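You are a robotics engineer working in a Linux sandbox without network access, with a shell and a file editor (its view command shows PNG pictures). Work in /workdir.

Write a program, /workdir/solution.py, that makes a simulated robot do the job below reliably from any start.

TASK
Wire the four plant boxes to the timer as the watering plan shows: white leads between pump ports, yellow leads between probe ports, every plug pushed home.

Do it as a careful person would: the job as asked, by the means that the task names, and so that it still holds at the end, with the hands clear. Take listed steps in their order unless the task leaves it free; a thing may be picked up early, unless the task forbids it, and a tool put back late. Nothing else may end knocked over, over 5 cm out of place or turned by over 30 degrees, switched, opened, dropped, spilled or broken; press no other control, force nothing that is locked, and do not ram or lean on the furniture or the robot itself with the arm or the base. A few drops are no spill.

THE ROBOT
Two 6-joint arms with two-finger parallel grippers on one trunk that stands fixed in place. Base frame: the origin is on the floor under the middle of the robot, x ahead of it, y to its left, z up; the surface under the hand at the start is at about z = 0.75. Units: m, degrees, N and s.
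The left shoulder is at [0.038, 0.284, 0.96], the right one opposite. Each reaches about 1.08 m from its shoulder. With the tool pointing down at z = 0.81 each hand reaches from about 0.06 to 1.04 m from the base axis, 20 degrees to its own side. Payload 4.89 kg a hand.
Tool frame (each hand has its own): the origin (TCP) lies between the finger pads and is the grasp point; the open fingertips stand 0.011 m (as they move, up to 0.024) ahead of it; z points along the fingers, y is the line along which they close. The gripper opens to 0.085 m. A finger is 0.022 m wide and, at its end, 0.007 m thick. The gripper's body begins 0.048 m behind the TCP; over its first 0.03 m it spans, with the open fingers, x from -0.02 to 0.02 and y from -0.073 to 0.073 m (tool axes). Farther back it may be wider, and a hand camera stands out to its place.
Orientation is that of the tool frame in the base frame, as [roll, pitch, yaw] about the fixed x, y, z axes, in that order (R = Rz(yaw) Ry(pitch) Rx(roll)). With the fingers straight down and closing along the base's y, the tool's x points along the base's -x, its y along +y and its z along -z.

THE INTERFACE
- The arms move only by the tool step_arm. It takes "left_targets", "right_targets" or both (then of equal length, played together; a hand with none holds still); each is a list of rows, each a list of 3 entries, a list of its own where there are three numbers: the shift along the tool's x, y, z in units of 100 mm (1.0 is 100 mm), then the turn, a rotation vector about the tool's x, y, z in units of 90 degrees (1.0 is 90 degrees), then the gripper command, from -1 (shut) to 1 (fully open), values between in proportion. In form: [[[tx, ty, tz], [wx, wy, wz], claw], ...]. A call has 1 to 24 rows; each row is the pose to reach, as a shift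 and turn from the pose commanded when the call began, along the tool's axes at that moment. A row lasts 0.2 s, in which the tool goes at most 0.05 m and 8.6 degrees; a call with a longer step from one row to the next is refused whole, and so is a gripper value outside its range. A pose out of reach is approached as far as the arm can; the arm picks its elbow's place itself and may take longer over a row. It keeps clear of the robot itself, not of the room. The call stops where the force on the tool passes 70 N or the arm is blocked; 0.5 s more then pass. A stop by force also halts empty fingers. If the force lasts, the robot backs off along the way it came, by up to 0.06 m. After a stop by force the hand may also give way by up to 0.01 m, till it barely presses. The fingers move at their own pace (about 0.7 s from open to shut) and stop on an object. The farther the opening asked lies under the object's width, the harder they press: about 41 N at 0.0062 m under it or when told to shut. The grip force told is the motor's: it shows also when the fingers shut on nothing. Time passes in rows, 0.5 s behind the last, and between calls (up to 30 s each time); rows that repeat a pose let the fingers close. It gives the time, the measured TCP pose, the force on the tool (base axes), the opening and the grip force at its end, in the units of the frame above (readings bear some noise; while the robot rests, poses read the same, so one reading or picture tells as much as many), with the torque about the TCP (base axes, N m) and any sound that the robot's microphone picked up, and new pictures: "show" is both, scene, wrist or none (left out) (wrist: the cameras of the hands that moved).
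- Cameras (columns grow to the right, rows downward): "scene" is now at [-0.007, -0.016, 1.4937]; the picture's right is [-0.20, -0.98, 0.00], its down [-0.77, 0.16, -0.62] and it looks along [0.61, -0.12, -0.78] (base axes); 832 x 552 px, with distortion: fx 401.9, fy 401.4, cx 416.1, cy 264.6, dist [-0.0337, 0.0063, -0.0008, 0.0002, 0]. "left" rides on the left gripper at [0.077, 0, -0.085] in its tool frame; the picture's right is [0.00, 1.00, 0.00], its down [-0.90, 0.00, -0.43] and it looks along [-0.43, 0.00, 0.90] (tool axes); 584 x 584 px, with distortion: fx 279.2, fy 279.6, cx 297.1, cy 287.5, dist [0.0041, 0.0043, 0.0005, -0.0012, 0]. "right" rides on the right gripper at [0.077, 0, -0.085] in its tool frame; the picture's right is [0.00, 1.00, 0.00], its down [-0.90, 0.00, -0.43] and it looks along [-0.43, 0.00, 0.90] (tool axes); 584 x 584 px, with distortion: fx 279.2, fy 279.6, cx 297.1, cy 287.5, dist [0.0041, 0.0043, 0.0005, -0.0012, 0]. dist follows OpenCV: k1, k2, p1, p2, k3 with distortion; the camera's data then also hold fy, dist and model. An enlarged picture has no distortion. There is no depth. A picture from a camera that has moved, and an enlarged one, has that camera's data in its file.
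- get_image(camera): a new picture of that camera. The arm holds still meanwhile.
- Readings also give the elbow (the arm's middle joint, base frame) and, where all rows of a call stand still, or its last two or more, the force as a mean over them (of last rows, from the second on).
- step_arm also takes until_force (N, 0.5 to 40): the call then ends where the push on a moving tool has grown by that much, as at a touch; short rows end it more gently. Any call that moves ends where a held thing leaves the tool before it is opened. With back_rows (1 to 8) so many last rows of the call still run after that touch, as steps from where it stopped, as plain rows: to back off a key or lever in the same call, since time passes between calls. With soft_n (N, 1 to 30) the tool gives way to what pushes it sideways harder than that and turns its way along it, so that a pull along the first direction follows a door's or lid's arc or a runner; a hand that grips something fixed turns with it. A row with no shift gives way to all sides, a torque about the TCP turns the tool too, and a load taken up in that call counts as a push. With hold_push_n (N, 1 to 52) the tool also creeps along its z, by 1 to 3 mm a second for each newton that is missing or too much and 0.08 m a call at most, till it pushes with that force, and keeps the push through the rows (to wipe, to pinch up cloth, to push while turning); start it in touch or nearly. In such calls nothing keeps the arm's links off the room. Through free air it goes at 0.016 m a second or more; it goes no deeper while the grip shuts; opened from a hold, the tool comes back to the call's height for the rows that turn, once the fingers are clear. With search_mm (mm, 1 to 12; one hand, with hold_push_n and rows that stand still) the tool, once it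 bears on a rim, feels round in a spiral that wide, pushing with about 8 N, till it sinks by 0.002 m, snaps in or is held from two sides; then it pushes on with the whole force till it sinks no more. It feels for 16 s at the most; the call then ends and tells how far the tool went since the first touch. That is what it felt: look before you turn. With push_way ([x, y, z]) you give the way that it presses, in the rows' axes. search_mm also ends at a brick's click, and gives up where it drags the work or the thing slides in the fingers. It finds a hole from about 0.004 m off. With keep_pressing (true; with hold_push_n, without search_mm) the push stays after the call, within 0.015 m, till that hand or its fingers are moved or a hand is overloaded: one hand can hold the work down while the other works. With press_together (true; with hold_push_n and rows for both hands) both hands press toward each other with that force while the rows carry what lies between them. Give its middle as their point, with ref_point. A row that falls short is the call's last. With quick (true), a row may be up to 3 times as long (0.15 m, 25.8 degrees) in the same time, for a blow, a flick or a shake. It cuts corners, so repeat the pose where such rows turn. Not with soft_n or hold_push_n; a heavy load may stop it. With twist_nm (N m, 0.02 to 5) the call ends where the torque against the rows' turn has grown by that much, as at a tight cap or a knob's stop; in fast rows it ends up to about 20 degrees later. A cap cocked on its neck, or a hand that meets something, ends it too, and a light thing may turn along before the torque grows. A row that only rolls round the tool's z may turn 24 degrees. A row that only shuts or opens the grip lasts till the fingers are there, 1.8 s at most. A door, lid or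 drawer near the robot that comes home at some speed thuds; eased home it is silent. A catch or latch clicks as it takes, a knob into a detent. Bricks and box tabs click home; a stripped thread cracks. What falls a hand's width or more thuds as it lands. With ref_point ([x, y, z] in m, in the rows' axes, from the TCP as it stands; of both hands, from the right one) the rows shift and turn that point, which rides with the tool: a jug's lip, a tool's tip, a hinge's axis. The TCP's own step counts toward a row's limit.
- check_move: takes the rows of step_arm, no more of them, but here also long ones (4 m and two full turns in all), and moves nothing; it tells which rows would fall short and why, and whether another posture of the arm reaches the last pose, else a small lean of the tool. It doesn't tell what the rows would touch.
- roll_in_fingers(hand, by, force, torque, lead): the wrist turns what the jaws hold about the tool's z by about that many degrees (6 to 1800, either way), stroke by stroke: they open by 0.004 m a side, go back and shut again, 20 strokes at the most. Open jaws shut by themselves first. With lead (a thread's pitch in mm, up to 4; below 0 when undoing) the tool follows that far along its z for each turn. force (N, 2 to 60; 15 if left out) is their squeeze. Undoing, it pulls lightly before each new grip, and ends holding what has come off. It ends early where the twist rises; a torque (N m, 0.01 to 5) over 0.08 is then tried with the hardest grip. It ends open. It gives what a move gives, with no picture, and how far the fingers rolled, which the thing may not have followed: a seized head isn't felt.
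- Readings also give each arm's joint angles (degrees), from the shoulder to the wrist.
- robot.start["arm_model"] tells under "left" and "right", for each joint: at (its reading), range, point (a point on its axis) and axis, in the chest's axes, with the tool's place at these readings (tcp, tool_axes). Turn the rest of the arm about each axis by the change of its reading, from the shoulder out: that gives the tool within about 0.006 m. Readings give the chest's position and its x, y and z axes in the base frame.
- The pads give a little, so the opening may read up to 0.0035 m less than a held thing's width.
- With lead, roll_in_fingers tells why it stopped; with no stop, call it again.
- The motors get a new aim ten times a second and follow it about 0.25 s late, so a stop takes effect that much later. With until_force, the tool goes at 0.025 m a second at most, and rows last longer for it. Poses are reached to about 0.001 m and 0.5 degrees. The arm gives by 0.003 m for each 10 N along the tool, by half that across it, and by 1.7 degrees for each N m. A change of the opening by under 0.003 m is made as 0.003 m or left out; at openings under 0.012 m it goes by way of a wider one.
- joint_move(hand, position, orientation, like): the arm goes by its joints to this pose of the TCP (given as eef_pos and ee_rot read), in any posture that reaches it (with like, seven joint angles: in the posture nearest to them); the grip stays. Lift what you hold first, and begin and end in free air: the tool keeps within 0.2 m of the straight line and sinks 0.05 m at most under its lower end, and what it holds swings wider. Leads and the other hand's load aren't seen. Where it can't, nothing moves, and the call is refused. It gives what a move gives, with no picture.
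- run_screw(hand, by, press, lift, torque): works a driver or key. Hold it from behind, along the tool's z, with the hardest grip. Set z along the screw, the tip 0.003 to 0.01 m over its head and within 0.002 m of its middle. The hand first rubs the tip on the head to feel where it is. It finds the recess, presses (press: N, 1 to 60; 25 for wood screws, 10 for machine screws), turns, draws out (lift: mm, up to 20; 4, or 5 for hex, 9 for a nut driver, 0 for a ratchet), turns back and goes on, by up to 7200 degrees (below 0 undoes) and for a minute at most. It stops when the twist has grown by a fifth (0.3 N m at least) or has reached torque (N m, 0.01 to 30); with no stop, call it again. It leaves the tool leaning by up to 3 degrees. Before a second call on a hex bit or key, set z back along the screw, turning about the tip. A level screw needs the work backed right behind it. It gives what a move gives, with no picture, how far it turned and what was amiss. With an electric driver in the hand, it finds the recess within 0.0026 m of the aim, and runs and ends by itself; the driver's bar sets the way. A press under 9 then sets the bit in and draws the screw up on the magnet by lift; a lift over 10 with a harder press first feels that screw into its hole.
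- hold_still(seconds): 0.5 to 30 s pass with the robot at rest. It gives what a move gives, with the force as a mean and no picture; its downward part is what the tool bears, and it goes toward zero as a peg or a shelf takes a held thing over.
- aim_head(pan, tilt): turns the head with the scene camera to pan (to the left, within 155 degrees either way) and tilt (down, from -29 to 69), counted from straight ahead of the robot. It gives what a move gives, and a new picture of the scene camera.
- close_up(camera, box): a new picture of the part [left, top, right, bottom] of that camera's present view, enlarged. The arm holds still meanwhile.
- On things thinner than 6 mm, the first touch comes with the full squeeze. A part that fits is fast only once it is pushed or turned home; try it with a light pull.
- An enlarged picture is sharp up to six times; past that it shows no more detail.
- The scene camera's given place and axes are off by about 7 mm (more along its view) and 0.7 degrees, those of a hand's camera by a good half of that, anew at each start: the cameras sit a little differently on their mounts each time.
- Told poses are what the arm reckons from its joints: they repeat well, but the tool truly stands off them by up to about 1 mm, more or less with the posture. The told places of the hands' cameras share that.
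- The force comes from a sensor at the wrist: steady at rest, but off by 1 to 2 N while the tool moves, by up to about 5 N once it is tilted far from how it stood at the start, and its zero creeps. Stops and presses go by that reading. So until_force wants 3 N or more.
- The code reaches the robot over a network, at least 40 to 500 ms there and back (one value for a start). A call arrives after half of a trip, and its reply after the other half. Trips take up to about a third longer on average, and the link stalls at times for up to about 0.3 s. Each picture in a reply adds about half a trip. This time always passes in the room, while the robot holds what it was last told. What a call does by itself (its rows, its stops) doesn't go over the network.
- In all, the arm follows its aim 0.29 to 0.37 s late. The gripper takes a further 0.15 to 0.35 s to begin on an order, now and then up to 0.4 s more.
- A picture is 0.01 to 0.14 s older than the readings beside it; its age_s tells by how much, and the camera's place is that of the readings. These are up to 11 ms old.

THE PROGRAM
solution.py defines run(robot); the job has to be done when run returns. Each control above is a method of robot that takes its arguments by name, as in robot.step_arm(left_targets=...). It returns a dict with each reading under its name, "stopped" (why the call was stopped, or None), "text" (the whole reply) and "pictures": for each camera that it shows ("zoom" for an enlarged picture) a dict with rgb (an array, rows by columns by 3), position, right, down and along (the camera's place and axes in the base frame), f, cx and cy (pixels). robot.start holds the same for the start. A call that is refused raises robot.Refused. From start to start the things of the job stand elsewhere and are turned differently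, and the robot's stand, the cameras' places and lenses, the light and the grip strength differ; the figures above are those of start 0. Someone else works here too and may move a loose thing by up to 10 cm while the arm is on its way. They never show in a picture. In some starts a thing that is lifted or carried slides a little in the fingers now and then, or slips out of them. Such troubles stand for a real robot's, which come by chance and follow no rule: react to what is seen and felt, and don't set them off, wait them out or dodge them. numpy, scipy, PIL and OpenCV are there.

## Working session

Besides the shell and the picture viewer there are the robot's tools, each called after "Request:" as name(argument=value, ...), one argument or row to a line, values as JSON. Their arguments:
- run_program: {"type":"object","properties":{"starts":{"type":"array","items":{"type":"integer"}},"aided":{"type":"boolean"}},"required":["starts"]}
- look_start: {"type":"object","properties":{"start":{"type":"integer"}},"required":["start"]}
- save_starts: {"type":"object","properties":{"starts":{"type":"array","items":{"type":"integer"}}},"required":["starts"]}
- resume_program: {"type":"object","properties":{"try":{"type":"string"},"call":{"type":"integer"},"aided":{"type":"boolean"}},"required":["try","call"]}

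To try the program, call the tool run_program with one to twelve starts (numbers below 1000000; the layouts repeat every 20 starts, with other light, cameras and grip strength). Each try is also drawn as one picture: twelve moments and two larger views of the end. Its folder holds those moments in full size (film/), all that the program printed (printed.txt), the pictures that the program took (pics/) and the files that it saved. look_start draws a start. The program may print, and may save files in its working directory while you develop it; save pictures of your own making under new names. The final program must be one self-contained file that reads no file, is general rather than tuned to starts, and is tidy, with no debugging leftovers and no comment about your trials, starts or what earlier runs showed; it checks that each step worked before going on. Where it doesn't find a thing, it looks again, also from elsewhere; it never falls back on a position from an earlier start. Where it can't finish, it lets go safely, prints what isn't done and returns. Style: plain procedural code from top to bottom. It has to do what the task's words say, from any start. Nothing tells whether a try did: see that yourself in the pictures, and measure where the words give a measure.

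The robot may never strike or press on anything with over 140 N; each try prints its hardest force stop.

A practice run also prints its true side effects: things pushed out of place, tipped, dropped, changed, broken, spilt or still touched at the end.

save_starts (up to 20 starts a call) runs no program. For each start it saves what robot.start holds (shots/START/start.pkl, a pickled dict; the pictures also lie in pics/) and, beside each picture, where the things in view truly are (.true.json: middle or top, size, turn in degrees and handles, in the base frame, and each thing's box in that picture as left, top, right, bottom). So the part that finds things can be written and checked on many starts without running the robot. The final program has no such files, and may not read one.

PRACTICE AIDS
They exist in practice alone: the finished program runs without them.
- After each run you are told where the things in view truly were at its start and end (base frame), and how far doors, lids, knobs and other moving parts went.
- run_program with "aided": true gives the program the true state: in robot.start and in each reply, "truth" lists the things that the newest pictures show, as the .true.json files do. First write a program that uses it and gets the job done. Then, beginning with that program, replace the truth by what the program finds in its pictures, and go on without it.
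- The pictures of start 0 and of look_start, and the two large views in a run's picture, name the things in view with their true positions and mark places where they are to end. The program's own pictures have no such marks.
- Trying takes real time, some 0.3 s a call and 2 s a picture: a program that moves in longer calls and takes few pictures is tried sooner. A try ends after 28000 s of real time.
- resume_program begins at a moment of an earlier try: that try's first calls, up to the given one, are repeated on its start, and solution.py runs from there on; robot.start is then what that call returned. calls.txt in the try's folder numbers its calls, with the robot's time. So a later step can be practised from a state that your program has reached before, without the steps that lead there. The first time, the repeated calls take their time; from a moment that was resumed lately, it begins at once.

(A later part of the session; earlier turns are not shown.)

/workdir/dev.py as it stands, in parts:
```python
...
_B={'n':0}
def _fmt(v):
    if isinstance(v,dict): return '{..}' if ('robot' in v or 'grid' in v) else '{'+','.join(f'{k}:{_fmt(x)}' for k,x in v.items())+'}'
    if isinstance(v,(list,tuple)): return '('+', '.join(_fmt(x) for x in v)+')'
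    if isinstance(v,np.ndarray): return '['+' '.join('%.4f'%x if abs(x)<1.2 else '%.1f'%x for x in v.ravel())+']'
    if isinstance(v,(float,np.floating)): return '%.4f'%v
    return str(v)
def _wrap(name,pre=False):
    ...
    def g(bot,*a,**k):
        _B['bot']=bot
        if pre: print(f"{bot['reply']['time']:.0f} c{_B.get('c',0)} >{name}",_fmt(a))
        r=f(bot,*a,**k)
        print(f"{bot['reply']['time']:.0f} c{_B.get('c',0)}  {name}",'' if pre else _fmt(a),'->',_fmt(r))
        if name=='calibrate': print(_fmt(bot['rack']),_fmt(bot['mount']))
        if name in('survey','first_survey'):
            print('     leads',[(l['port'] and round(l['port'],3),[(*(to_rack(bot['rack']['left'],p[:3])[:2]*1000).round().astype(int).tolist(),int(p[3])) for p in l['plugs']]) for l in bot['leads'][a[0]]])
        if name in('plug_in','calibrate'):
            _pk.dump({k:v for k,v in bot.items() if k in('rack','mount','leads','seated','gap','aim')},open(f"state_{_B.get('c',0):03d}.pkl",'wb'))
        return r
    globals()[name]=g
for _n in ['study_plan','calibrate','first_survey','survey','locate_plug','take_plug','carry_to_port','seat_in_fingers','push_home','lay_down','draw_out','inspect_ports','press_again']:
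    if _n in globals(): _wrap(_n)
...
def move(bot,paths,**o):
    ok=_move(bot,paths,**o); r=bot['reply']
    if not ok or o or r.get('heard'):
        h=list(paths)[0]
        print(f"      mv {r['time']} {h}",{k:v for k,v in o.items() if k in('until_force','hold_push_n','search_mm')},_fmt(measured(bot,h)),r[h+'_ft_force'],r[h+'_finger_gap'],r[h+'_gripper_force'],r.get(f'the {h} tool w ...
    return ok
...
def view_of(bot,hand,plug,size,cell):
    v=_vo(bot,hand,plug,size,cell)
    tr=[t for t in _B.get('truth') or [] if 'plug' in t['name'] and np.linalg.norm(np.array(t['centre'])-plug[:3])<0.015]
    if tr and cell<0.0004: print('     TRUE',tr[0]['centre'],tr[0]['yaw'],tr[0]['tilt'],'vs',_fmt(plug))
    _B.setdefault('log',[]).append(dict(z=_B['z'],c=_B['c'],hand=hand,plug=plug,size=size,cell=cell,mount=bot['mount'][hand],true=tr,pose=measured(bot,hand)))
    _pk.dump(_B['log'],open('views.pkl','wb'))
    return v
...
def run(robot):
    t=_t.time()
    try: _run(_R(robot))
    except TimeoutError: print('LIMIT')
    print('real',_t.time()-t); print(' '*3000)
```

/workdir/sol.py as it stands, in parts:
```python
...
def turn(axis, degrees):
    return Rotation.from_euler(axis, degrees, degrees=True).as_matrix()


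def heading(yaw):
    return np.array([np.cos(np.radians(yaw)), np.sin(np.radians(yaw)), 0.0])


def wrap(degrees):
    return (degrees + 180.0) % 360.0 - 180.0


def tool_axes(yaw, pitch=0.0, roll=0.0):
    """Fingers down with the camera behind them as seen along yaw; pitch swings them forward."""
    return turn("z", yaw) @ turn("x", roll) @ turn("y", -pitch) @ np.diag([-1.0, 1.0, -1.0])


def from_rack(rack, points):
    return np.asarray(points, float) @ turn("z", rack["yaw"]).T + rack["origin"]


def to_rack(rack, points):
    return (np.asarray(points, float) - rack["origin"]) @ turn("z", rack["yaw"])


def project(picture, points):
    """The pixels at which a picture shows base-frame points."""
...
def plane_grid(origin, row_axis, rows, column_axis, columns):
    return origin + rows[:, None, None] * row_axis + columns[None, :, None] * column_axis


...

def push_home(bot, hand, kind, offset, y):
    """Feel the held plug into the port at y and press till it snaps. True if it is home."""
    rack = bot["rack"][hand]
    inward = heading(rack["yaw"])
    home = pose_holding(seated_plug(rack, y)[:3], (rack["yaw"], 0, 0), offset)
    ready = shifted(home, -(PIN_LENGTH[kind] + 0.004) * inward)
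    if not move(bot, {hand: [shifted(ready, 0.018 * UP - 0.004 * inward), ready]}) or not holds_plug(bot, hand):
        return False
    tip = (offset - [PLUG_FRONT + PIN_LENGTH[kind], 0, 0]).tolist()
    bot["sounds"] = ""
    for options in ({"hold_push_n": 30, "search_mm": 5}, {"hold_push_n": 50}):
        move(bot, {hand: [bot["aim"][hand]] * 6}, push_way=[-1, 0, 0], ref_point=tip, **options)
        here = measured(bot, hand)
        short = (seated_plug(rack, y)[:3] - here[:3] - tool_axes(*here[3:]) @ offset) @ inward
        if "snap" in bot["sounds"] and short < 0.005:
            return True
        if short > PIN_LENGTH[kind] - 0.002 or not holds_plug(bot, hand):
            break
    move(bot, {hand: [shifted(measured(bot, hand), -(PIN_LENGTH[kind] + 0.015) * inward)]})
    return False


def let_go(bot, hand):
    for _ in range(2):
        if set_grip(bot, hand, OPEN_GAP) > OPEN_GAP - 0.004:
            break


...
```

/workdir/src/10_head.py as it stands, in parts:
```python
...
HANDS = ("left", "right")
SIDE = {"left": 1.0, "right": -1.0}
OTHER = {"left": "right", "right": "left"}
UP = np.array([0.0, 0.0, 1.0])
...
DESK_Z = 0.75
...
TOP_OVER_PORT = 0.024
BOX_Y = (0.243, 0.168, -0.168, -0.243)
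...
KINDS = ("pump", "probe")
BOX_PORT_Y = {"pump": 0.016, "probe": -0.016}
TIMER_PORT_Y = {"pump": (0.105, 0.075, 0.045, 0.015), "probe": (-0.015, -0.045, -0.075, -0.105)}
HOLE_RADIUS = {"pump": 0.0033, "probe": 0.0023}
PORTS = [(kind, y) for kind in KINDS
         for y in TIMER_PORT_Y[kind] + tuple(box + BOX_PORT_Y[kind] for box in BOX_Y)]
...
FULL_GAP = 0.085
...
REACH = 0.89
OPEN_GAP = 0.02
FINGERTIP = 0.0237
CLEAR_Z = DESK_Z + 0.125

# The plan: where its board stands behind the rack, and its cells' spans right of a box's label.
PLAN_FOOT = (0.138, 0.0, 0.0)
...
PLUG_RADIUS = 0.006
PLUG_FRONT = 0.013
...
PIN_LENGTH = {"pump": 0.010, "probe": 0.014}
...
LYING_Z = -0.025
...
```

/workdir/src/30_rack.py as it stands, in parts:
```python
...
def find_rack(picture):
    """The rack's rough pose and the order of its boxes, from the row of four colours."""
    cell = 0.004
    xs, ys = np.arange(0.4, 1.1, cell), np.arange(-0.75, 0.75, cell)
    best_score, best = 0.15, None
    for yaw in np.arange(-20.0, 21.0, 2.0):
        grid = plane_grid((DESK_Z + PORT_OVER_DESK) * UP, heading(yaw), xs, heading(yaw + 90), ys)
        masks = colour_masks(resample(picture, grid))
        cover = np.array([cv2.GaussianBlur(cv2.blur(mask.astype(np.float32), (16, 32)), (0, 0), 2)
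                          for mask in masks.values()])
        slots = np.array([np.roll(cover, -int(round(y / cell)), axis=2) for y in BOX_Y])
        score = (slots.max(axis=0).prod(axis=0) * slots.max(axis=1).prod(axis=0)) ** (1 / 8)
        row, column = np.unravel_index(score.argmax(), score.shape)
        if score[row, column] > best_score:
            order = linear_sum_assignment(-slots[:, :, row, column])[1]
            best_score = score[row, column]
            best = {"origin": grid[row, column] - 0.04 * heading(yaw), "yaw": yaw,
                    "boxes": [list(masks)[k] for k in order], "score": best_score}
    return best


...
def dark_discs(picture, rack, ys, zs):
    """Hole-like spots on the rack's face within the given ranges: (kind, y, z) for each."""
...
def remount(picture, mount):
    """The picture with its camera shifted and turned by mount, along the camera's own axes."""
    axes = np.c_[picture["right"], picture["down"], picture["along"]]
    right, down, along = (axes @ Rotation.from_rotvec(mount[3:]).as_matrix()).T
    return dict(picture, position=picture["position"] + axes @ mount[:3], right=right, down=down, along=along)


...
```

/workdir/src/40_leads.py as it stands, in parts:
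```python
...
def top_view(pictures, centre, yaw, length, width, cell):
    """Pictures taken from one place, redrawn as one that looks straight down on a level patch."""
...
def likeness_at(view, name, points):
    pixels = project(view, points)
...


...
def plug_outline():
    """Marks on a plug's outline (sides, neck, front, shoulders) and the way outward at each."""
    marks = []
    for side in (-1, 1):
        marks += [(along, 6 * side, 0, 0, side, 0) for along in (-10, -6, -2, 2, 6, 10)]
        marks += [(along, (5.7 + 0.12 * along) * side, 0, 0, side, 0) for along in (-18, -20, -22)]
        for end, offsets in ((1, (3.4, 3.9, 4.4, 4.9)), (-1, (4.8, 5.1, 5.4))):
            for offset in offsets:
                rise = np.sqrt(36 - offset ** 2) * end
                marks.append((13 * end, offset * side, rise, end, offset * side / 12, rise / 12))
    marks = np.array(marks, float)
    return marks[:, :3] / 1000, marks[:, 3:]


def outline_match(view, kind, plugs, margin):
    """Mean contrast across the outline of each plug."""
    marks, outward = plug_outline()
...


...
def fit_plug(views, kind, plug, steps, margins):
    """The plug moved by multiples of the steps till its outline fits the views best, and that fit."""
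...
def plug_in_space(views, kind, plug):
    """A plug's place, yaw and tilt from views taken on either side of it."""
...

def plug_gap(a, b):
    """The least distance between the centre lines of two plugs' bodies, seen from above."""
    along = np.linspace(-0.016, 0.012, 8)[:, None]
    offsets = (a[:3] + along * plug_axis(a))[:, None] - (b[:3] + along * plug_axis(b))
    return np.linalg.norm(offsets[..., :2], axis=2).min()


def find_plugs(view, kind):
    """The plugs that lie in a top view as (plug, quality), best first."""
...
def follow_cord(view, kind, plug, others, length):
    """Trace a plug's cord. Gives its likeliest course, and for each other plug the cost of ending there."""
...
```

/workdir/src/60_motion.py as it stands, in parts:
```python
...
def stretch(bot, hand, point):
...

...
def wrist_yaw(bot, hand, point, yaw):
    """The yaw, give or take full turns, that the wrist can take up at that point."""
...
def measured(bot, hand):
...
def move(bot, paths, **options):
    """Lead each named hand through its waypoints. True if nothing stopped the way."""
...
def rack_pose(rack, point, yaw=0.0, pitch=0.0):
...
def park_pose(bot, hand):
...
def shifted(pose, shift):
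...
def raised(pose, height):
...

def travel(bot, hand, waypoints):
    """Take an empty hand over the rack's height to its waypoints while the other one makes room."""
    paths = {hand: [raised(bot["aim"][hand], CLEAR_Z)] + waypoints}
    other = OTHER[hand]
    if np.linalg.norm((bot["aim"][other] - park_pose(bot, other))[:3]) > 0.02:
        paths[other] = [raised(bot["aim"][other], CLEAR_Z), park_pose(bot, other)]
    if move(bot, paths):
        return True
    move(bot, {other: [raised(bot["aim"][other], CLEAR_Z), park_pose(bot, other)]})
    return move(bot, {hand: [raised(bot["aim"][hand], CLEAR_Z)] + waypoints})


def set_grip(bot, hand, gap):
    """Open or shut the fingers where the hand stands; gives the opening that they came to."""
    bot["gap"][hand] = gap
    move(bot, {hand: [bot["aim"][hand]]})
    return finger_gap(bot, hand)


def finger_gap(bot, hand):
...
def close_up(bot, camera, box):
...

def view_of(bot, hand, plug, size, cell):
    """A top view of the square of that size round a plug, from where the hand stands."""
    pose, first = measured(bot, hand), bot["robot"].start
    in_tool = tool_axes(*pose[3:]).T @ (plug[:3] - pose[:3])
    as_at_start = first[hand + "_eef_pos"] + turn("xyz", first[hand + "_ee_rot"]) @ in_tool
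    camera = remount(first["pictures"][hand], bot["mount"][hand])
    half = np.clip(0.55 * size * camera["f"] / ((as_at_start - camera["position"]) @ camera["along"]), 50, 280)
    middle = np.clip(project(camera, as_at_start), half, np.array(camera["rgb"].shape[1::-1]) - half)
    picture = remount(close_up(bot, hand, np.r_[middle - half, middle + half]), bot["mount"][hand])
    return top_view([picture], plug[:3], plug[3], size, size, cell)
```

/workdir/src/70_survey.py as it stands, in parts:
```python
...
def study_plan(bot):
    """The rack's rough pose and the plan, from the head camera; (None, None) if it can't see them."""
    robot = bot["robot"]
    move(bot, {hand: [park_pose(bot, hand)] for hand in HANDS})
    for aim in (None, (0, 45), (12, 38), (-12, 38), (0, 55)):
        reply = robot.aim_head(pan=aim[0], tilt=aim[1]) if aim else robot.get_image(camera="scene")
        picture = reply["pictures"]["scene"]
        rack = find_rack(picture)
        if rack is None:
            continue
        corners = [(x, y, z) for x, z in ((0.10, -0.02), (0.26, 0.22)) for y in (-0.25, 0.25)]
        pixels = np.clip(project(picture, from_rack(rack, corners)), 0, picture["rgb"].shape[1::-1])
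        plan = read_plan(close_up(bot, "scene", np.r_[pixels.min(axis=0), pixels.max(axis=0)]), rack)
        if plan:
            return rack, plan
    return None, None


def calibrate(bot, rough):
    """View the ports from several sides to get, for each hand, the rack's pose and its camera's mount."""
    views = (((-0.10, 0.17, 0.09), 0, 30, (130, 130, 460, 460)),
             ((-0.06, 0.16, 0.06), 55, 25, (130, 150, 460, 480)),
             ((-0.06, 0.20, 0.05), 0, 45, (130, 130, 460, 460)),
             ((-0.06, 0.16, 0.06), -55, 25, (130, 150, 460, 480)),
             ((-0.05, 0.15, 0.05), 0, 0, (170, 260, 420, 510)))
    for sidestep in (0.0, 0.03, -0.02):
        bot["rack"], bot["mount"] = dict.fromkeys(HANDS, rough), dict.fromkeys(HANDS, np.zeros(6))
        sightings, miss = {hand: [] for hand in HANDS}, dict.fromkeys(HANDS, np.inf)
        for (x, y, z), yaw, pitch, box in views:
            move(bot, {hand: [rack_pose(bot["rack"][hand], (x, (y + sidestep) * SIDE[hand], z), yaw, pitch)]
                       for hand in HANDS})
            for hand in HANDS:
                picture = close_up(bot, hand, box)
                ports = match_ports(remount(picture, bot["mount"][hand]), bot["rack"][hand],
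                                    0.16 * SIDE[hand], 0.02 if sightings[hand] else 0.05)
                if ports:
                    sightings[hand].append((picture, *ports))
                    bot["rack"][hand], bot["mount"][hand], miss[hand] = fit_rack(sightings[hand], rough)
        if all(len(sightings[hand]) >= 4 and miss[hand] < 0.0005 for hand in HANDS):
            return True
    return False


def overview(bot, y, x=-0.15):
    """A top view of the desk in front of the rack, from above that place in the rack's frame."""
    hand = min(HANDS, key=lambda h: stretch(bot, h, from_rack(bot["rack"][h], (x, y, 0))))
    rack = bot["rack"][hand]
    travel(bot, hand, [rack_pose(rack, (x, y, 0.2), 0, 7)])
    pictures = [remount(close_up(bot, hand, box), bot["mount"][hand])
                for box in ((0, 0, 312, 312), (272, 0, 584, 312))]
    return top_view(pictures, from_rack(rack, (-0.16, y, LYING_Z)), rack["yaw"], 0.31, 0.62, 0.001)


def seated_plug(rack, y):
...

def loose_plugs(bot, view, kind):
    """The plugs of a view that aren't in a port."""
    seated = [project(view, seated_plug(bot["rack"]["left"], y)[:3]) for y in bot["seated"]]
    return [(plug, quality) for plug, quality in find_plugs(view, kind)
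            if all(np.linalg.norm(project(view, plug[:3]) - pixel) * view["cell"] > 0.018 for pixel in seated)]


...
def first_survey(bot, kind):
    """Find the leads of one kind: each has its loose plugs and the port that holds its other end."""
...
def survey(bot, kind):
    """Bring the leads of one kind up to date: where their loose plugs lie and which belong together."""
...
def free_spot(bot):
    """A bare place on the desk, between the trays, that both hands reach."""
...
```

```bash
cd /workdir && python3 - <<'E'
s=open('src/40_leads.py').read()
s=s.replace("marks.append((13 * end,","marks.append((12.3 * end,")
s=s.replace('''def plug_gap(a, b):''','''def clutter_beside(views, point, yaw, shift, own_width):
    """The area (mm2) of cord and rim that open fingers, shifted that far to the left of point, would meet."""
    across = np.arange(-0.018, 0.0181, 0.001) + shift
    grid = plane_grid(point, heading(yaw), np.arange(-0.012, 0.0121, 0.001),
                      heading(yaw + 90), across[abs(across) > own_width / 2 + 0.002])
    return np.mean([(np.max([likeness_at(view, name, grid) for name in KINDS + ("rim",)], axis=0) > 0.55).sum()
                    for view in views])


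def plug_gap(a, b):''')
open('src/40_leads.py','w').write(s)
s=open('src/30_rack.py').read()
s=s.replace(', "score": best_score}','}')
open('src/30_rack.py','w').write(s)
s=open('src/10_head.py').read()
s=s.replace("CLEAR_Z = DESK_Z + 0.125\n","CLEAR_Z = DESK_Z + 0.125\nIN_FINGERS = np.array([-0.003, 0.0, 0.0177])\n")
s=s.replace("HOLE_RADIUS =","HOLD_Y = (0.11, 0.055, 0.0, -0.055, -0.11) + BOX_Y\nHOLE_RADIUS =")
open('src/10_head.py','w').write(s)

s=open('src/70_survey.py').read()
s=s.replace('''bot["rack"], bot["mount"] = dict.fromkeys(HANDS, rough), dict.fromkeys(HANDS, np.zeros(6))''',
'''bot["rack"] = dict.fromkeys(HANDS + ("scene",), rough)
        bot["mount"] = dict.fromkeys(HANDS, np.zeros(6))''')
s=s.replace('''    move(bot, {hand: [park_pose(bot, hand)] for hand in HANDS})
    for aim''','''    park(bot)
    for aim''')
s=s.replace('''def overview(bot''','''def shift_rack(bot, old, new):
    """Carry each camera's idea of the rack's pose along with a move from old to new."""
    bot["rack"] = {camera: dict(rack, origin=from_rack(new, to_rack(old, rack["origin"])),
                                yaw=rack["yaw"] + new["yaw"] - old["yaw"])
                   for camera, rack in bot["rack"].items()}


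def sight_port(bot, kind, y):
    """Where a free port is seen in the rack's frame, or None."""
    hand = "left" if y > 0 else "right"
    rack = bot["rack"][hand]
    travel(bot, hand, [rack_pose(rack, (-0.02, y, 0.085), 0, 25)])
    picture = picture_of(bot, hand, from_rack(rack, (0, y, 0)), 0.08)
    holes = [np.array([0, *place]) for name, *place in dark_discs(picture, rack, (y - 0.02, y + 0.02), (-0.02, 0.02))
             if name == kind]
    if not holes:
        return None
    eye = to_rack(rack, picture["position"])
    sight = min(holes, key=lambda hole: np.linalg.norm(hole - [0, y, 0])) - eye
    return eye - sight * eye[2] / sight[2]


def follow_rack(bot):
    """Look where the rack stands now: roughly with the head, then at its outermost free ports."""
    park(bot)
    old, new = bot["rack"]["scene"], find_rack(bot["robot"].get_image(camera="scene")["pictures"]["scene"])
    if new and (np.linalg.norm(new["origin"] - old["origin"]) > 0.012 or abs(new["yaw"] - old["yaw"]) > 3):
        shift_rack(bot, old, new)
    free = sorted((y, kind) for kind, y in PORTS if y not in bot["seated"])
    seen = [(y, sight_port(bot, kind, y)) for y, kind in sorted({free[0], free[-1]})]
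    seen = [(y, point) for y, point in seen if point is not None]
    if any(np.linalg.norm(point - [0, y, 0]) > 0.002 for y, point in seen):
        span = seen[-1][1] - seen[0][1]
        yaw = np.degrees(np.arctan2(-span[0], span[1])) if span[1] > 0.1 else 0.0
        origin = np.mean([point - y * heading(yaw + 90) for y, point in seen], axis=0)
        old = bot["rack"]["left"]
        shift_rack(bot, old, {"origin": from_rack(old, origin), "yaw": old["yaw"] + yaw})


def overview(bot''')
s=s.replace('''def loose_plugs(bot''','''def inspect_ports(bot):
    """For each port that was filled, how far its plug stands off it; None where the plug is gone."""
    gaps = {}
    for hand, middle in (("left", 0.205), ("left", 0.06), ("right", -0.06), ("right", -0.205)):
        rack = bot["rack"][hand]
        travel(bot, hand, [rack_pose(rack, (-0.015, middle + 0.07 * SIDE[hand], 0.11), 90 * SIDE[hand])])
        view = view_of(bot, hand, seated_plug(rack, middle), 0.15, 0.0004)
        for kind, y in PORTS:
            if y in bot["seated"] and abs(y - middle) < 0.06:
                offs = np.arange(-0.006, PIN_LENGTH[kind], 0.0005)
                plugs = seated_plug(rack, y) - np.outer(offs, np.r_[heading(rack["yaw"]), 0, 0])
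                match = outline_match(view, kind, plugs, 0.0015)
                gaps[y] = offs[match.argmax()] if match.max() > 0.2 else None
    return gaps


def loose_plugs(bot''')
open('src/70_survey.py','w').write(s)

s=open('src/60_motion.py').read()
a=s.index('def travel'); b=s.index('def set_grip')
s=s[:a]+'''def park(bot):
    return move(bot, {hand: [raised(bot["aim"][hand], CLEAR_Z), park_pose(bot, hand)] for hand in HANDS})


def travel(bot, hand, waypoints):
    """Take an empty hand over the rack's height to its waypoints while the other one makes room."""
    paths = {hand: [raised(bot["aim"][hand], CLEAR_Z)] + waypoints}
    other = OTHER[hand]
    if np.linalg.norm((bot["aim"][other] - park_pose(bot, other))[:3]) > 0.02:
        paths[other] = [raised(bot["aim"][other], CLEAR_Z), park_pose(bot, other)]
    if move(bot, paths):
        return True
    move(bot, {other: [raised(bot["aim"][other], CLEAR_Z), park_pose(bot, other)]})
    return move(bot, {hand: [raised(bot["aim"][hand], CLEAR_Z)] + waypoints})


'''+s[b:]
a=s.index('def view_of')
s=s[:a]+'''def picture_of(bot, hand, point, size):
    """A close-up of what lies within that size round a point, from where the hand stands."""
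    pose, first = measured(bot, hand), bot["robot"].start
    in_tool = tool_axes(*pose[3:]).T @ (point - pose[:3])
    as_at_start = first[hand + "_eef_pos"] + turn("xyz", first[hand + "_ee_rot"]) @ in_tool
    camera = remount(first["pictures"][hand], bot["mount"][hand])
    half = np.clip(0.55 * size * camera["f"] / ((as_at_start - camera["position"]) @ camera["along"]), 50, 280)
    middle = np.clip(project(camera, as_at_start), half, np.array(camera["rgb"].shape[1::-1]) - half)
    return remount(close_up(bot, hand, np.r_[middle - half, middle + half]), bot["mount"][hand])


def view_of(bot, hand, plug, size, cell):
    return top_view([picture_of(bot, hand, plug[:3], size)], plug[:3], plug[3], size, size, cell)
'''
open('src/60_motion.py','w').write(s)
E
cat > src/80_handle.py <<'E'


# ---------------------------------------------------------------- handling a plug
# While a hand holds a plug, offset is the middle of the plug's body in the tool's frame.

def pose_holding(point, angles, offset):
    """The pose that brings what lies at offset in the tool's frame to that point."""
    return np.r_[point - tool_axes(*angles) @ offset, angles]


def grasp_pose(bot, hand, plug):
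    return pose_holding(plug[:3], (wrist_yaw(bot, hand, plug, plug[3]), np.clip(plug[4], -25, 25), 0.0), IN_FINGERS)


def near_rack(bot, point, yaw):
    """Whether the gripper, down at the desk over that point, would touch the rack or its plugs."""
    rack = bot["rack"]["left"]
    x, y, _ = to_rack(rack, point)
    sideways = abs(np.sin(np.radians(yaw - rack["yaw"])))
    if any(abs(y - port) < 0.026 for port in bot["seated"]) and x > -0.05 - 0.01 * sideways:
        return True
    return abs(y) < 0.31 and x > -0.022 - 0.035 * sideways


def locate_plug(bot, hand, kind, plug):
    """Measure a plug from both sides and from close by. Gives it and the side views, or None if it's gone."""
    over = raised(grasp_pose(bot, hand, plug), CLEAR_Z)
    across = heading(plug[3] + 90) * np.copysign(1, (bot["aim"][hand] - over)[:3] @ heading(plug[3] + 90))
    views = []
    for way in (across, -across):
        aside = next((d for d in (0.08, 0.06, 0.04) if stretch(bot, hand, over[:3] + d * way) < REACH), 0.0)
        if not travel(bot, hand, [shifted(over, aside * way)]):
            return None
        views.append(view_of(bot, hand, plug, 0.1, 0.0004))
    close = [found for found, _ in find_plugs(views[0], kind)
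             if np.linalg.norm(found[:2] - plug[:2]) < 0.012 and abs(wrap(found[3] - plug[3])) < 30]
    if not close:
        return None
    plug, match = plug_in_space(views, kind, close[0])
    pose = grasp_pose(bot, hand, plug)
    if match < 0.3 or not move(bot, {hand: [raised(pose, CLEAR_Z - 0.01), shifted(pose, 0.035 * UP)]}):
        return None
    plug, match = plug_in_space(views + [view_of(bot, hand, plug, 0.08, 0.0003)], kind, plug)
    return (plug, views) if match > 0.3 else None


def take_plug(bot, hand, plug, views):
    """Grip the plug under the hand, first rolling it clear of what lies beside it. Gives its offset or None."""
    pose = grasp_pose(bot, hand, plug)
    _, left, forward = tool_axes(*pose[3:]).T
    roll = min(np.arange(-0.012, 0.0121, 0.002), key=lambda shift: 2000 * abs(shift)
               + clutter_beside(views, pose[:3] + IN_FINGERS[2] * forward, plug[3], shift, 2 * PLUG_RADIUS))
    beside = shifted(pose, np.clip(roll, -0.002, 0.002) * left)
    move(bot, {hand: [shifted(beside, -0.018 * forward), beside]}, until_force=5)
    if abs(roll) > 0.003:
        pose = shifted(pose, roll * left)
        height = max((pose - measured(bot, hand))[:3] @ forward, 0.006)
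        move(bot, {hand: [shifted(beside, -height * forward)] + [shifted(pose, -height * forward)] * 2 + [pose]},
             until_force=6)
    for _ in range(2):
        here = measured(bot, hand)
        overlap = FINGERTIP - (plug[:3] - here[:3]) @ forward
        if overlap < 0.0005:
            return None
        if abs(set_grip(bot, hand, 0.0) - 2 * PLUG_RADIUS) < 0.0013:
            here = measured(bot, hand)
            return tool_axes(*here[3:]).T @ (plug[:3] - here[:3]) * [1, 0, 1]
        set_grip(bot, hand, OPEN_GAP)
        if overlap < 0.0025:
            return None
        move(bot, {hand: [shifted(here, (0.0015 - overlap) * forward)]})
    return None


def holds_plug(bot, hand):
    return abs(finger_gap(bot, hand) - 2 * PLUG_RADIUS) < 0.002


def slip_in_fingers(bot, hand, kind, offset):
    """How far the held plug has slid (m) and tipped (degrees) since it was taken, by the hand's camera."""
    pose = measured(bot, hand)
    plug = np.r_[pose[:3] + tool_axes(*pose[3:]) @ offset, pose[3], pose[4]]
    view = view_of(bot, hand, plug, 0.07, 0.0003)
    along, across = np.r_[heading(plug[3]), 0, 0], np.r_[heading(plug[3] + 90), 0, 0]
    slides = plug + np.outer(np.arange(-0.008, 0.0081, 0.001), along)
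    seen, _ = fit_plug([view], kind, slides[outline_match(view, kind, slides, 0.0015).argmax()],
                       [0.0005 * along, 0.0003 * across, [0, 0, 0, 0, 3]], [0.0012, 0.0007])
    return (seen - plug) @ along, seen[4] - plug[4]


def carry_to_port(bot, hand, offset, y):
    """Lift the held plug and bring it in front of the port at y, keeping its cord off the rack."""
    rack, start = bot["rack"][hand], bot["aim"][hand]
    height = rack["origin"][2] + 0.04
    x_from, y_from, _ = to_rack(rack, start[:3])
    end = raised(pose_holding(from_rack(rack, (-0.075, y, 0.0)), (rack["yaw"], 0, 0), offset), height)
    bow = np.r_[from_rack(rack, (min(x_from, -0.15) / 2 - 0.075, 0.3 * y_from + 0.7 * y, 0.04)),
                0.4 * start[3] + 0.6 * end[3], 0, 0]
    return move(bot, {hand: [raised(start, height), bow, end]}) and holds_plug(bot, hand)


def hold_rack(bot, hand, y):
    """Press the rack down on the desk, a hand's width beside the port at y. True if the hand bears on it."""
    rack = bot["rack"][hand]
    place = min((place for place in HOLD_Y if (place - y) * SIDE[hand] > 0.135), key=lambda place: abs(place - y))
    angles = (rack["yaw"] - 30 * SIDE[hand], 20, 0)
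    pose = pose_holding(from_rack(rack, (0.017, place, TOP_OVER_PORT)), angles, np.array([0.011, 0, FINGERTIP]))
    if not move(bot, {hand: [raised(pose, CLEAR_Z), shifted(pose, 0.008 * UP)]}):
        return False
    if move(bot, {hand: [shifted(pose, -0.008 * UP)]}, until_force=4):
        return False
    return move(bot, {hand: [bot["aim"][hand]] * 4}, hold_push_n=25, keep_pressing=True,
                push_way=(-UP @ tool_axes(*angles)).tolist())


def press(bot, hand, kind, offset, y, force, **options):
    """Press the held plug toward the port at y; gives how far it stays short of home."""
    tip = (offset - [PLUG_FRONT + PIN_LENGTH[kind], 0, 0]).tolist()
    move(bot, {hand: [bot["aim"][hand]] * 5}, hold_push_n=force, push_way=[-1, 0, 0], ref_point=tip, **options)
    here = measured(bot, hand)
    return -PLUG_FRONT - to_rack(bot["rack"][hand], here[:3] + tool_axes(*here[3:]) @ offset)[0]


def push_home(bot, hand, kind, offset, y):
    """Feel the held plug into the port at y and press till it snaps. True if it is home."""
    rack, other = bot["rack"][hand], OTHER[hand]
    inward = heading(rack["yaw"])
    home = pose_holding(seated_plug(rack, y)[:3], (rack["yaw"], 0, 0), offset)
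    ready = shifted(home, -(PIN_LENGTH[kind] + 0.005) * inward)
    if not move(bot, {hand: [shifted(ready, 0.018 * UP - 0.004 * inward), ready]}) or not holds_plug(bot, hand):
        return False
    bot["sounds"] = ""
    # The rack stands loose and gives way most easily at its ends, so a harder push needs the other hand.
    short = press(bot, hand, kind, offset, y, 28 - 42 * abs(y), search_mm=5)
    if "snap" not in bot["sounds"] and short < PIN_LENGTH[kind] - 0.004 and holds_plug(bot, hand):
        for force in (30, 38, 48) if hold_rack(bot, other, y) else (26,):
            if "snap" not in bot["sounds"]:
                press(bot, hand, kind, offset, y, force)
        short = press(bot, hand, kind, offset, y, 2)
    if bot["aim"][other][2] < CLEAR_Z:
        move(bot, {other: [raised(bot["aim"][other], CLEAR_Z + 0.01)]})
    if "snap" in bot["sounds"] and short < 0.005:
        return True
    move(bot, {hand: [shifted(measured(bot, hand), -(PIN_LENGTH[kind] + 0.015) * inward)]})
    return False


def let_go(bot, hand):
    for _ in range(2):
        if set_grip(bot, hand, OPEN_GAP) > OPEN_GAP - 0.004:
            break


def lay_down(bot, hand, offset, cord_from):
    """Lay the held plug on a bare spot with its cord toward cord_from; gives the plug as laid."""
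    spot = free_spot(bot)
    away = spot - cord_from
    yaw = wrist_yaw(bot, hand, spot, np.clip(np.degrees(np.arctan2(away[1], away[0])), -100, 100))
    pose = pose_holding(spot, (yaw, 0, 0), offset)
    height = bot["rack"][hand]["origin"][2] + 0.045
    move(bot, {hand: [raised(bot["aim"][hand], height), raised(pose, height), shifted(pose, 0.008 * UP)]})
    move(bot, {hand: [shifted(pose, -0.007 * UP)]}, until_force=4)
    let_go(bot, hand)
    return np.r_[spot, yaw, 0.0]


def draw_out(bot, hand, kind, plug):
    """Take a plug that can't be gripped where it lies by its cord and draw it toward the bare desk."""
    view = bot["view"]
    course = follow_cord(view, kind, plug, [], 0.16)[0]
    best_cost, best = np.inf, None
    for k in range(2, len(course) - 8):
        way = course[k - 1] - course[k + 1]
        yaw = wrap(2 * np.degrees(np.arctan2(way[1], way[0]))) / 2
        cost = clutter_beside([view], course[k], yaw, 0.0, 0.005) + 2 * k
        if cost < best_cost and not near_rack(bot, course[k], yaw) and stretch(bot, hand, course[k]) < REACH:
            best_cost, best = cost, (course[k], (yaw, 0, 0))
    if best is None:
        return
    pose = pose_holding(*best, np.array([0, 0, FINGERTIP]))
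    travel(bot, hand, [raised(pose, CLEAR_Z), shifted(pose, 0.02 * UP)])
    move(bot, {hand: [shifted(pose, -0.008 * UP)]}, until_force=4)
    move(bot, {hand: [shifted(bot["aim"][hand], -0.0015 * UP)]})
    if 0.001 < set_grip(bot, hand, 0.0) < 0.007:
        way = (free_spot(bot) - pose[:3]) * [1, 1, 0]
        reach = 0.05 + np.linalg.norm(best[0] - plug[:3])
        end = shifted(pose, way * min(1.0, reach / np.linalg.norm(way)))
        move(bot, {hand: [shifted(pose, 0.03 * UP), shifted(end, 0.04 * UP), shifted(end, 0.012 * UP)]})
    let_go(bot, hand)


def press_again(bot, kind, y, gap):
    """Take a plug that stands off its port by gap, and push it home. True if it is home."""
    hand = "left" if y > 0 else "right"
    rack = bot["rack"][hand]
    outward = -heading(rack["yaw"])
    pose = shifted(grasp_pose(bot, hand, seated_plug(rack, y)), gap * outward)
    travel(bot, hand, [raised(pose, CLEAR_Z), shifted(pose, 0.02 * UP)])
    move(bot, {hand: [pose]}, until_force=5)
    set_grip(bot, hand, 0.0)
    bot["sounds"] = ""
    home = holds_plug(bot, hand) and (press(bot, hand, kind, IN_FINGERS, y, 15) < 0.001 or "snap" in bot["sounds"])
    if holds_plug(bot, hand):
        home = press_held(bot, hand, kind, IN_FINGERS, y) < 0.0015 or "snap" in bot["sounds"]
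    let_go(bot, hand)
    return home
E
python3 - <<'E'
s=open('/workdir/src/80_handle.py').read()
s=s.replace('''def push_home(''','''def press_held(bot, hand, kind, offset, y):
    """Press harder and harder till the plug snaps, while the other hand holds the rack; then ease off."""
    other = OTHER[hand]
    for force in (30, 38, 48) if hold_rack(bot, other, y) else (24,):
        if "snap" not in bot["sounds"]:
            press(bot, hand, kind, offset, y, force)
    short = press(bot, hand, kind, offset, y, 2)
    move(bot, {other: [raised(bot["aim"][other], CLEAR_Z + 0.01)]})
    return short


def push_home(''')
a=s.index("        for force in (30, 38, 48) if hold_rack(bot, other, y) else (26,):"); b=s.index('    if "snap" in bot["sounds"] and short')
s=s[:a]+"        short = press_held(bot, hand, kind, offset, y)\n"+s[b:]
s=s.replace('rack, other = bot["rack"][hand], OTHER[hand]\n    inward','rack = bot["rack"][hand]\n    inward')
a=s.index('    home = holds_plug(bot, hand) and (press('); b=s.index('    let_go(bot, hand)\n    return home')
s=s[:a]+'    home = holds_plug(bot, hand) and (press_held(bot, hand, kind, IN_FINGERS, y) < 0.0015 or "snap" in bot["sounds"])\n'+s[b:]
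open('/workdir/src/80_handle.py','w').write(s)
E
cat > src/90_job.py <<'E'


# ---------------------------------------------------------------- the job
# A lead is a dict: its loose plugs, and the port (by its y) that holds its other end, if any.

def choose_step(bot, kind, ports, attempt):
    """The lead to work on, which of its loose plugs to take, and the port that it goes to."""
    rack = bot["rack"]["left"]
    for lead in bot["leads"][kind]:
        if lead["port"] in ports:
            return lead, 0, ports[1 - ports.index(lead["port"])]
    spare = [lead for lead in bot["leads"][kind] if lead["port"] is None]
    if not spare:
        return None
    middle = from_rack(rack, (0, np.mean(ports), 0))
    lead = min(spare, key=lambda lead: sum(np.linalg.norm(plug[:3] - middle) for plug in lead["plugs"]))
    places = to_rack(rack, np.array(lead["plugs"])[:, :3])
    first = (places[:, 0].argmax() + attempt // 2) % 2
    return lead, first, min(ports, key=lambda y: abs(y - places[1 - first, 1]))


def choose_hand(bot, plug, y):
    """The hand to take a plug with, and whether it can also put it into the port at y."""
    port = seated_plug(bot["rack"]["left"], y)
    farthest = {hand: max(stretch(bot, hand, plug), stretch(bot, hand, port))
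                for hand in HANDS if y * SIDE[hand] > -0.11}
    hand = min(farthest, key=farthest.get)
    if farthest[hand] < REACH:
        return hand, True
    return min(HANDS, key=lambda hand: stretch(bot, hand, plug)), False


def plug_in(bot, kind, lead, index, y):
    """One try to bring a plug of the lead home in the port at y. The hand ends empty."""
    plug = lead["plugs"][index]
    hand, direct = choose_hand(bot, plug, y)
    other_end = lead["plugs"][1 - index] if lead["port"] is None else seated_plug(bot["rack"][hand], lead["port"])
    offset, pushed = None, False
    if not near_rack(bot, plug[:3], plug[3]):
        located = locate_plug(bot, hand, kind, plug)
        if located is None and not bot["missed"]:
            bot["missed"] = True
            return False
        offset = None if located is None else take_plug(bot, hand, *located)
    lead["handled"], bot["missed"] = True, False
    if offset is None:
        draw_out(bot, hand, kind, plug)
        return False
    if direct and carry_to_port(bot, hand, offset, y):
        slid, tipped = slip_in_fingers(bot, hand, kind, offset)
        pushed = abs(slid) < 0.0025 and abs(tipped) < 9
        if pushed and push_home(bot, hand, kind, offset, y):
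            let_go(bot, hand)
            return True
    if finger_gap(bot, hand) > 0.002:
        lead["plugs"][index] = lay_down(bot, hand, offset, other_end[:3])
    else:
        let_go(bot, hand)
    if pushed:
        follow_rack(bot)
    return False


def connect(bot, kind, ports):
    """Join two ports by one lead of that kind, trying each plug several times."""
    attempt = 0
    while attempt < 8 and not bot["seated"].issuperset(ports):
        if kind not in bot["leads"]:
            first_survey(bot, kind)
        elif bot["leads"][kind]:
            survey(bot, kind)
        step = choose_step(bot, kind, ports, attempt)
        if step is None:
            return
        lead, index, y = step
        attempt += 1
        if plug_in(bot, kind, lead, index, y):
            attempt = 0
            bot["seated"].add(y)
            lead["port"] = y
            del lead["plugs"][index]
            bot["leads"][kind] = [lead for lead in bot["leads"][kind] if lead["plugs"]]


def note_loose(bot, kind, ports, y):
    """Take note that the plug of the port at y has come out."""
    bot["seated"].discard(y)
    lead = next((lead for lead in bot["leads"][kind] if lead["port"] == y), None)
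    if lead is None:
        lead = {"plugs": []}
        bot["leads"][kind].append(lead)
    lead["plugs"].append(np.r_[from_rack(bot["rack"]["left"], (-0.06, y, LYING_Z)), 0, 0])
    lead.update(port=next((port for port in ports if port in bot["seated"]), None), handled=True)


def wire(bot):
    """Read the plan and make its links, going over them again where the inspection finds fault."""
    rough, plan = study_plan(bot)
    if plan is None or not calibrate(bot, rough):
        return
    links = [(name, kind, (box + BOX_PORT_Y[kind], TIMER_PORT_Y[kind][plan[name, kind] - 1]))
             for name, box in zip(rough["boxes"], BOX_Y) for kind in KINDS]
    # Leads that cross the rack's middle go first, inner boxes before outer ones,
    # so that no slack comes to lie on plugs that are still waiting.
    bot["links"] = sorted(links, key=lambda link: (link[2][0] * link[2][1] > 0, abs(link[2][0])))
    bot["gap"] = dict.fromkeys(HANDS, OPEN_GAP)
    for _ in range(3):
        for _, kind, ports in bot["links"]:
            connect(bot, kind, ports)
        gaps = inspect_ports(bot)
        for _, kind, ports in bot["links"]:
            for y in bot["seated"].intersection(ports):
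                if gaps[y] is None or gaps[y] > 0.003 and not press_again(bot, kind, y, gaps[y]):
                    note_loose(bot, kind, ports, y)
        if len(bot["seated"]) == len(PORTS):
            return


def run(robot):
    bot = {"robot": robot, "reply": robot.start, "gap": dict.fromkeys(HANDS, FULL_GAP), "sounds": "",
           "rack": None, "links": [], "leads": {}, "seated": set(), "missed": False}
    bot["aim"] = {hand: measured(bot, hand) for hand in HANDS}
    try:
        wire(bot)
    except robot.Refused as refusal:
        print("Stopped, as the robot refused a call:", refusal)
    for hand in HANDS:
        if bot["gap"][hand] < OPEN_GAP:
            move(bot, {hand: [shifted(bot["aim"][hand], -0.06 * UP)]}, until_force=4)
            let_go(bot, hand)
    park(bot)
    missing = [f"the {kind} lead of {name}" for name, kind, ports in bot["links"] if not bot["seated"].issuperset(ports)]
    if not bot["links"]:
        print("Not done: no lead is plugged in, as the rack, its ports or its plan weren't seen.")
    elif missing:
        print("Not done:", ", ".join(missing) + ".")
    else:
        print("All eight leads are plugged in as the plan shows.")
E
python3 - <<'E'
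s=open('/workdir/dev.py').read()
s=s.replace("'seat_in_fingers'","'slip_in_fingers','hold_rack','press','sight_port','shift_rack'")
s=s.replace("if tr and cell<0.0004:","if tr and cell<0.00035:")
s=s.replace("""print(f"{bot['reply']['time']:.0f} c{_B.get('c',0)}  {name}",'' if pre else _fmt(a),'->',_fmt(r))""","""print(f"{bot['reply']['time']:.0f} c{_B.get('c',0)}  {name}",_fmt(a) if name in('sight_port','shift_rack','press_again','draw_out') else a[0] if a and isinstance(a[0],str) else '','->',_fmt(r) if name!='study_plan' else _fmt(r[0])+str(r[1] and list(r[1].values())))""")
s=s.replace("(r['stopped'] or '')[:110]","(r['stopped'] or '').split('): ')[-1].replace('the force on the tool changed by as much as was asked','touch').split(';')[0][:90]")
s=s.replace("    except TimeoutError: print('LIMIT')","    except TimeoutError: print('LIMIT')\n    b=_B['bot']\n    if b['rack']:\n        sc=robot.get_image(camera='scene')['pictures']['scene']; px=project(sc,from_rack(b['rack']['scene'],[(x,y,-0.03) for x in(-0.3,0.1) for y in(-0.42,0.42)]))\n        px=np.clip(px,0,[831,551]); z=robot.close_up(camera='scene',box=[int(v) for v in np.r_[px.min(0),px.max(0)]])['pictures']['zoom']; cv2.imwrite('final.png',z['rgb'][:,:,::-1])\n        print('rack now',_fmt(find_rack(sc)))")
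open('/workdir/dev.py','w').write(s)
E
./build.sh dev.py; python3 -c "import solution"
```

```text
(no output)
```

Request:
run_program(
  starts=[0,11,12,4],
)

```text
start 0: the program ran to its end; ended at 690 s after 389 calls; force stops 0; side effects: none; picture: runs/009_start0/film.png
truly, at the start (base frame, m): white pump lead middle [0.444, 0.157, 0.758]; white pump plug middle [0.425, 0.041, 0.761], turned 180.0 degrees; white pump plug middle [0.463, 0.041, 0.761], turned 180.0 degrees; white pump lead middle [0.496, 0.122, 0.758]; white pump plug middle [0.477, 0.239, 0.761], turned 0.0 degrees; white pump plug middle [0.515, 0.239, 0.761], turned 0.0 degrees; white pump lead middle [0.548, 0.157, 0.758]; white pump plug middle [0.529, 0.041, 0.761], turned 180.0 degrees; white pump plug middle [0.567, 0.041, 0.761], turned 180.0 degrees; white pump lead middle [0.6, 0.122, 0.758]; white pump plug middle [0.581, 0.238, 0.761], turned 0.0 degrees; white pump plug middle [0.619, 0.238, 0.761], turned 0.0 degrees; yellow probe lead middle [0.444, -0.438, 0.758]; yellow probe plug middle [0.425, -0.319, 0.761], turned 0.0 degrees; yellow probe plug middle [0.463, -0.319, 0.761], turned 0.0 degrees; yellow probe lead middle [0.496, -0.403, 0.758]
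truly, at the end (base frame, m): white pump lead middle [0.571, -0.226, 0.772]; white pump plug middle [0.657, -0.367, 0.786], turned -91.0 degrees; white pump plug middle [0.657, -0.096, 0.786], turned -89.0 degrees; white pump lead middle [0.566, 0.026, 0.774]; white pump plug middle [0.657, -0.065, 0.786], turned -91.0 degrees; white pump plug middle [0.657, 0.118, 0.786], turned -89.0 degrees; white pump lead middle [0.606, -0.171, 0.772]; white pump plug middle [0.657, -0.292, 0.786], turned -91.0 degrees; white pump plug middle [0.657, -0.036, 0.786], turned -89.0 degrees; white pump lead middle [0.587, -0.013, 0.779]; white pump plug middle [0.657, -0.125, 0.786], turned -94.0 degrees; white pump plug middle [0.657, 0.043, 0.786], turned -89.0 degrees; yellow probe lead middle [0.597, -0.04, 0.768]; yellow probe plug middle [0.659, 0.087, 0.786], turned -90.0 degrees; yellow probe plug middle [0.659, -0.185, 0.786], turned -91.0 degrees; yellow probe lead middle [0.567, -0.305, 0.776]

start 11: the program ran to its end; ended at 1337 s after 792 calls; force stops 0; side effects: none; picture: runs/009_start11/film.png
truly, at the start (base frame, m): white pump lead middle [0.542, 0.353, 0.758]; white pump plug middle [0.517, 0.238, 0.761], turned 177.0 degrees; white pump plug middle [0.555, 0.237, 0.761], turned 177.0 degrees; white pump lead middle [0.592, 0.316, 0.758]; white pump plug middle [0.578, 0.433, 0.761], turned -3.0 degrees; white pump plug middle [0.616, 0.431, 0.761], turned -3.0 degrees; white pump lead middle [0.646, 0.349, 0.758]; white pump plug middle [0.621, 0.234, 0.761], turned 177.0 degrees; white pump plug middle [0.659, 0.232, 0.761], turned 177.0 degrees; white pump lead middle [0.696, 0.311, 0.758]; white pump plug middle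 [0.682, 0.428, 0.761], turned -3.0 degrees; white pump plug middle [0.72, 0.427, 0.761], turned -3.0 degrees; yellow probe lead middle [0.544, -0.238, 0.758]; yellow probe plug middle [0.525, -0.119, 0.761], turned 0.0 degrees; yellow probe plug middle [0.563, -0.119, 0.761], turned 0.0 degrees; yellow probe lead middle [0.596, -0.203, 0.758]
truly, at the end (base frame, m): white pump lead middle [0.67, -0.024, 0.78]; white pump plug middle [0.757, -0.167, 0.786], turned -91.0 degrees; white pump plug middle [0.757, 0.104, 0.786], turned -89.0 degrees; white pump lead middle [0.667, 0.225, 0.776]; white pump plug middle [0.757, 0.135, 0.786], turned -90.0 degrees; white pump plug middle [0.757, 0.318, 0.786], turned -89.0 degrees; white pump lead middle [0.663, 0.037, 0.769]; white pump plug middle [0.757, -0.092, 0.786], turned -91.0 degrees; white pump plug middle [0.757, 0.164, 0.786], turned -89.0 degrees; white pump lead middle [0.679, 0.183, 0.786]; white pump plug middle [0.757, 0.075, 0.786], turned -90.0 degrees; white pump plug middle [0.757, 0.244, 0.786], turned -91.0 degrees; yellow probe lead middle [0.671, 0.144, 0.777]; yellow probe plug middle [0.759, 0.286, 0.786], turned -89.0 degrees; yellow probe plug middle [0.759, 0.015, 0.786], turned -90.0 degrees; yellow probe lead middle [0.629, -0.154, 0.766]

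start 12: the program ran to its end; ended at 591 s after 348 calls; force stops 0; side effects: none; picture: runs/009_start12/film.png
truly, at the start (base frame, m): white pump lead middle [0.594, 0.207, 0.758]; white pump plug middle [0.575, 0.091, 0.761], turned 180.0 degrees; white pump plug middle [0.613, 0.091, 0.761], turned 180.0 degrees; white pump lead middle [0.646, 0.172, 0.758]; white pump plug middle [0.627, 0.288, 0.761], turned 0.0 degrees; white pump plug middle [0.665, 0.288, 0.761], turned 0.0 degrees; white pump lead middle [0.698, 0.207, 0.758]; white pump plug middle [0.679, 0.091, 0.761], turned 180.0 degrees; white pump plug middle [0.717, 0.091, 0.761], turned 180.0 degrees; white pump lead middle [0.75, 0.172, 0.758]; white pump plug middle [0.731, 0.288, 0.761], turned 0.0 degrees; white pump plug middle [0.769, 0.288, 0.761], turned 0.0 degrees; yellow probe lead middle [0.59, -0.393, 0.758]; yellow probe plug middle [0.562, -0.276, 0.761], turned 4.0 degrees; yellow probe plug middle [0.6, -0.274, 0.761], turned 4.0 degrees; yellow probe lead middle [0.639, -0.354, 0.758]
truly, at the end (base frame, m): white pump lead middle [0.721, -0.175, 0.774]; white pump plug middle [0.807, -0.317, 0.786], turned -91.0 degrees; white pump plug middle [0.807, -0.046, 0.786], turned -89.0 degrees; white pump lead middle [0.717, 0.074, 0.779]; white pump plug middle [0.807, -0.015, 0.786], turned -90.0 degrees; white pump plug middle [0.807, 0.168, 0.786], turned -89.0 degrees; white pump lead middle [0.756, -0.12, 0.773]; white pump plug middle [0.807, -0.242, 0.786], turned -91.0 degrees; white pump plug middle [0.807, 0.014, 0.786], turned -89.0 degrees; white pump lead middle [0.76, 0.053, 0.778]; white pump plug middle [0.807, -0.075, 0.786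], turned 90.0 degrees; white pump plug middle [0.807, 0.093, 0.786], turned -89.0 degrees; yellow probe lead middle [0.74, 0.012, 0.772]; yellow probe plug middle [0.809, 0.137, 0.786], turned -90.0 degrees; yellow probe plug middle [0.809, -0.135, 0.786], turned -91.0 degrees; yellow probe lead middle [0.717, -0.255, 0.776]

start 4: the program ran to its end; ended at 637 s after 375 calls; force stops 0; side effects: none; picture: runs/009_start4/film.png
truly, at the start (base frame, m): white pump lead middle [0.492, 0.282, 0.758]; white pump plug middle [0.462, 0.168, 0.761], turned 175.0 degrees; white pump plug middle [0.5, 0.165, 0.761], turned 175.0 degrees; white pump lead middle [0.54, 0.242, 0.758]; white pump plug middle [0.533, 0.36, 0.761], turned -5.0 degrees; white pump plug middle [0.571, 0.356, 0.761], turned -5.0 degrees; white pump lead middle [0.596, 0.272, 0.758]; white pump plug middle [0.566, 0.159, 0.761], turned 175.0 degrees; white pump plug middle [0.603, 0.155, 0.761], turned 175.0 degrees; white pump lead middle [0.644, 0.232, 0.758]; white pump plug middle [0.636, 0.35, 0.761], turned -5.0 degrees; white pump plug middle [0.674, 0.346, 0.761], turned -5.0 degrees; yellow probe lead middle [0.5, -0.342, 0.758]; yellow probe plug middle [0.478, -0.225, 0.761], turned 2.0 degrees; yellow probe plug middle [0.516, -0.224, 0.761], turned 2.0 degrees; yellow probe lead middle [0.551, -0.306, 0.758]
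truly, at the end (base frame, m): white pump lead middle [0.693, -0.137, 0.79]; white pump plug middle [0.716, -0.267, 0.786], turned -91.0 degrees; white pump plug middle [0.714, 0.004, 0.786], turned -89.0 degrees; white pump lead middle [0.618, 0.127, 0.78]; white pump plug middle [0.714, 0.035, 0.786], turned -90.0 degrees; white pump plug middle [0.713, 0.218, 0.786], turned -89.0 degrees; white pump lead middle [0.663, -0.07, 0.773]; white pump plug middle [0.716, -0.192, 0.786], turned -90.0 degrees; white pump plug middle [0.714, 0.064, 0.786], turned -88.0 degrees; white pump lead middle [0.641, 0.085, 0.786]; white pump plug middle [0.714, -0.025, 0.786], turned -90.0 degrees; white pump plug middle [0.713, 0.144, 0.787], turned -90.0 degrees; yellow probe lead middle [0.655, 0.065, 0.777]; yellow probe plug middle [0.715, 0.187, 0.786], turned -90.0 degrees; yellow probe plug middle [0.717, -0.085, 0.786], turned -90.0 degrees; yellow probe lead middle [0.626, -0.205, 0.778]
```

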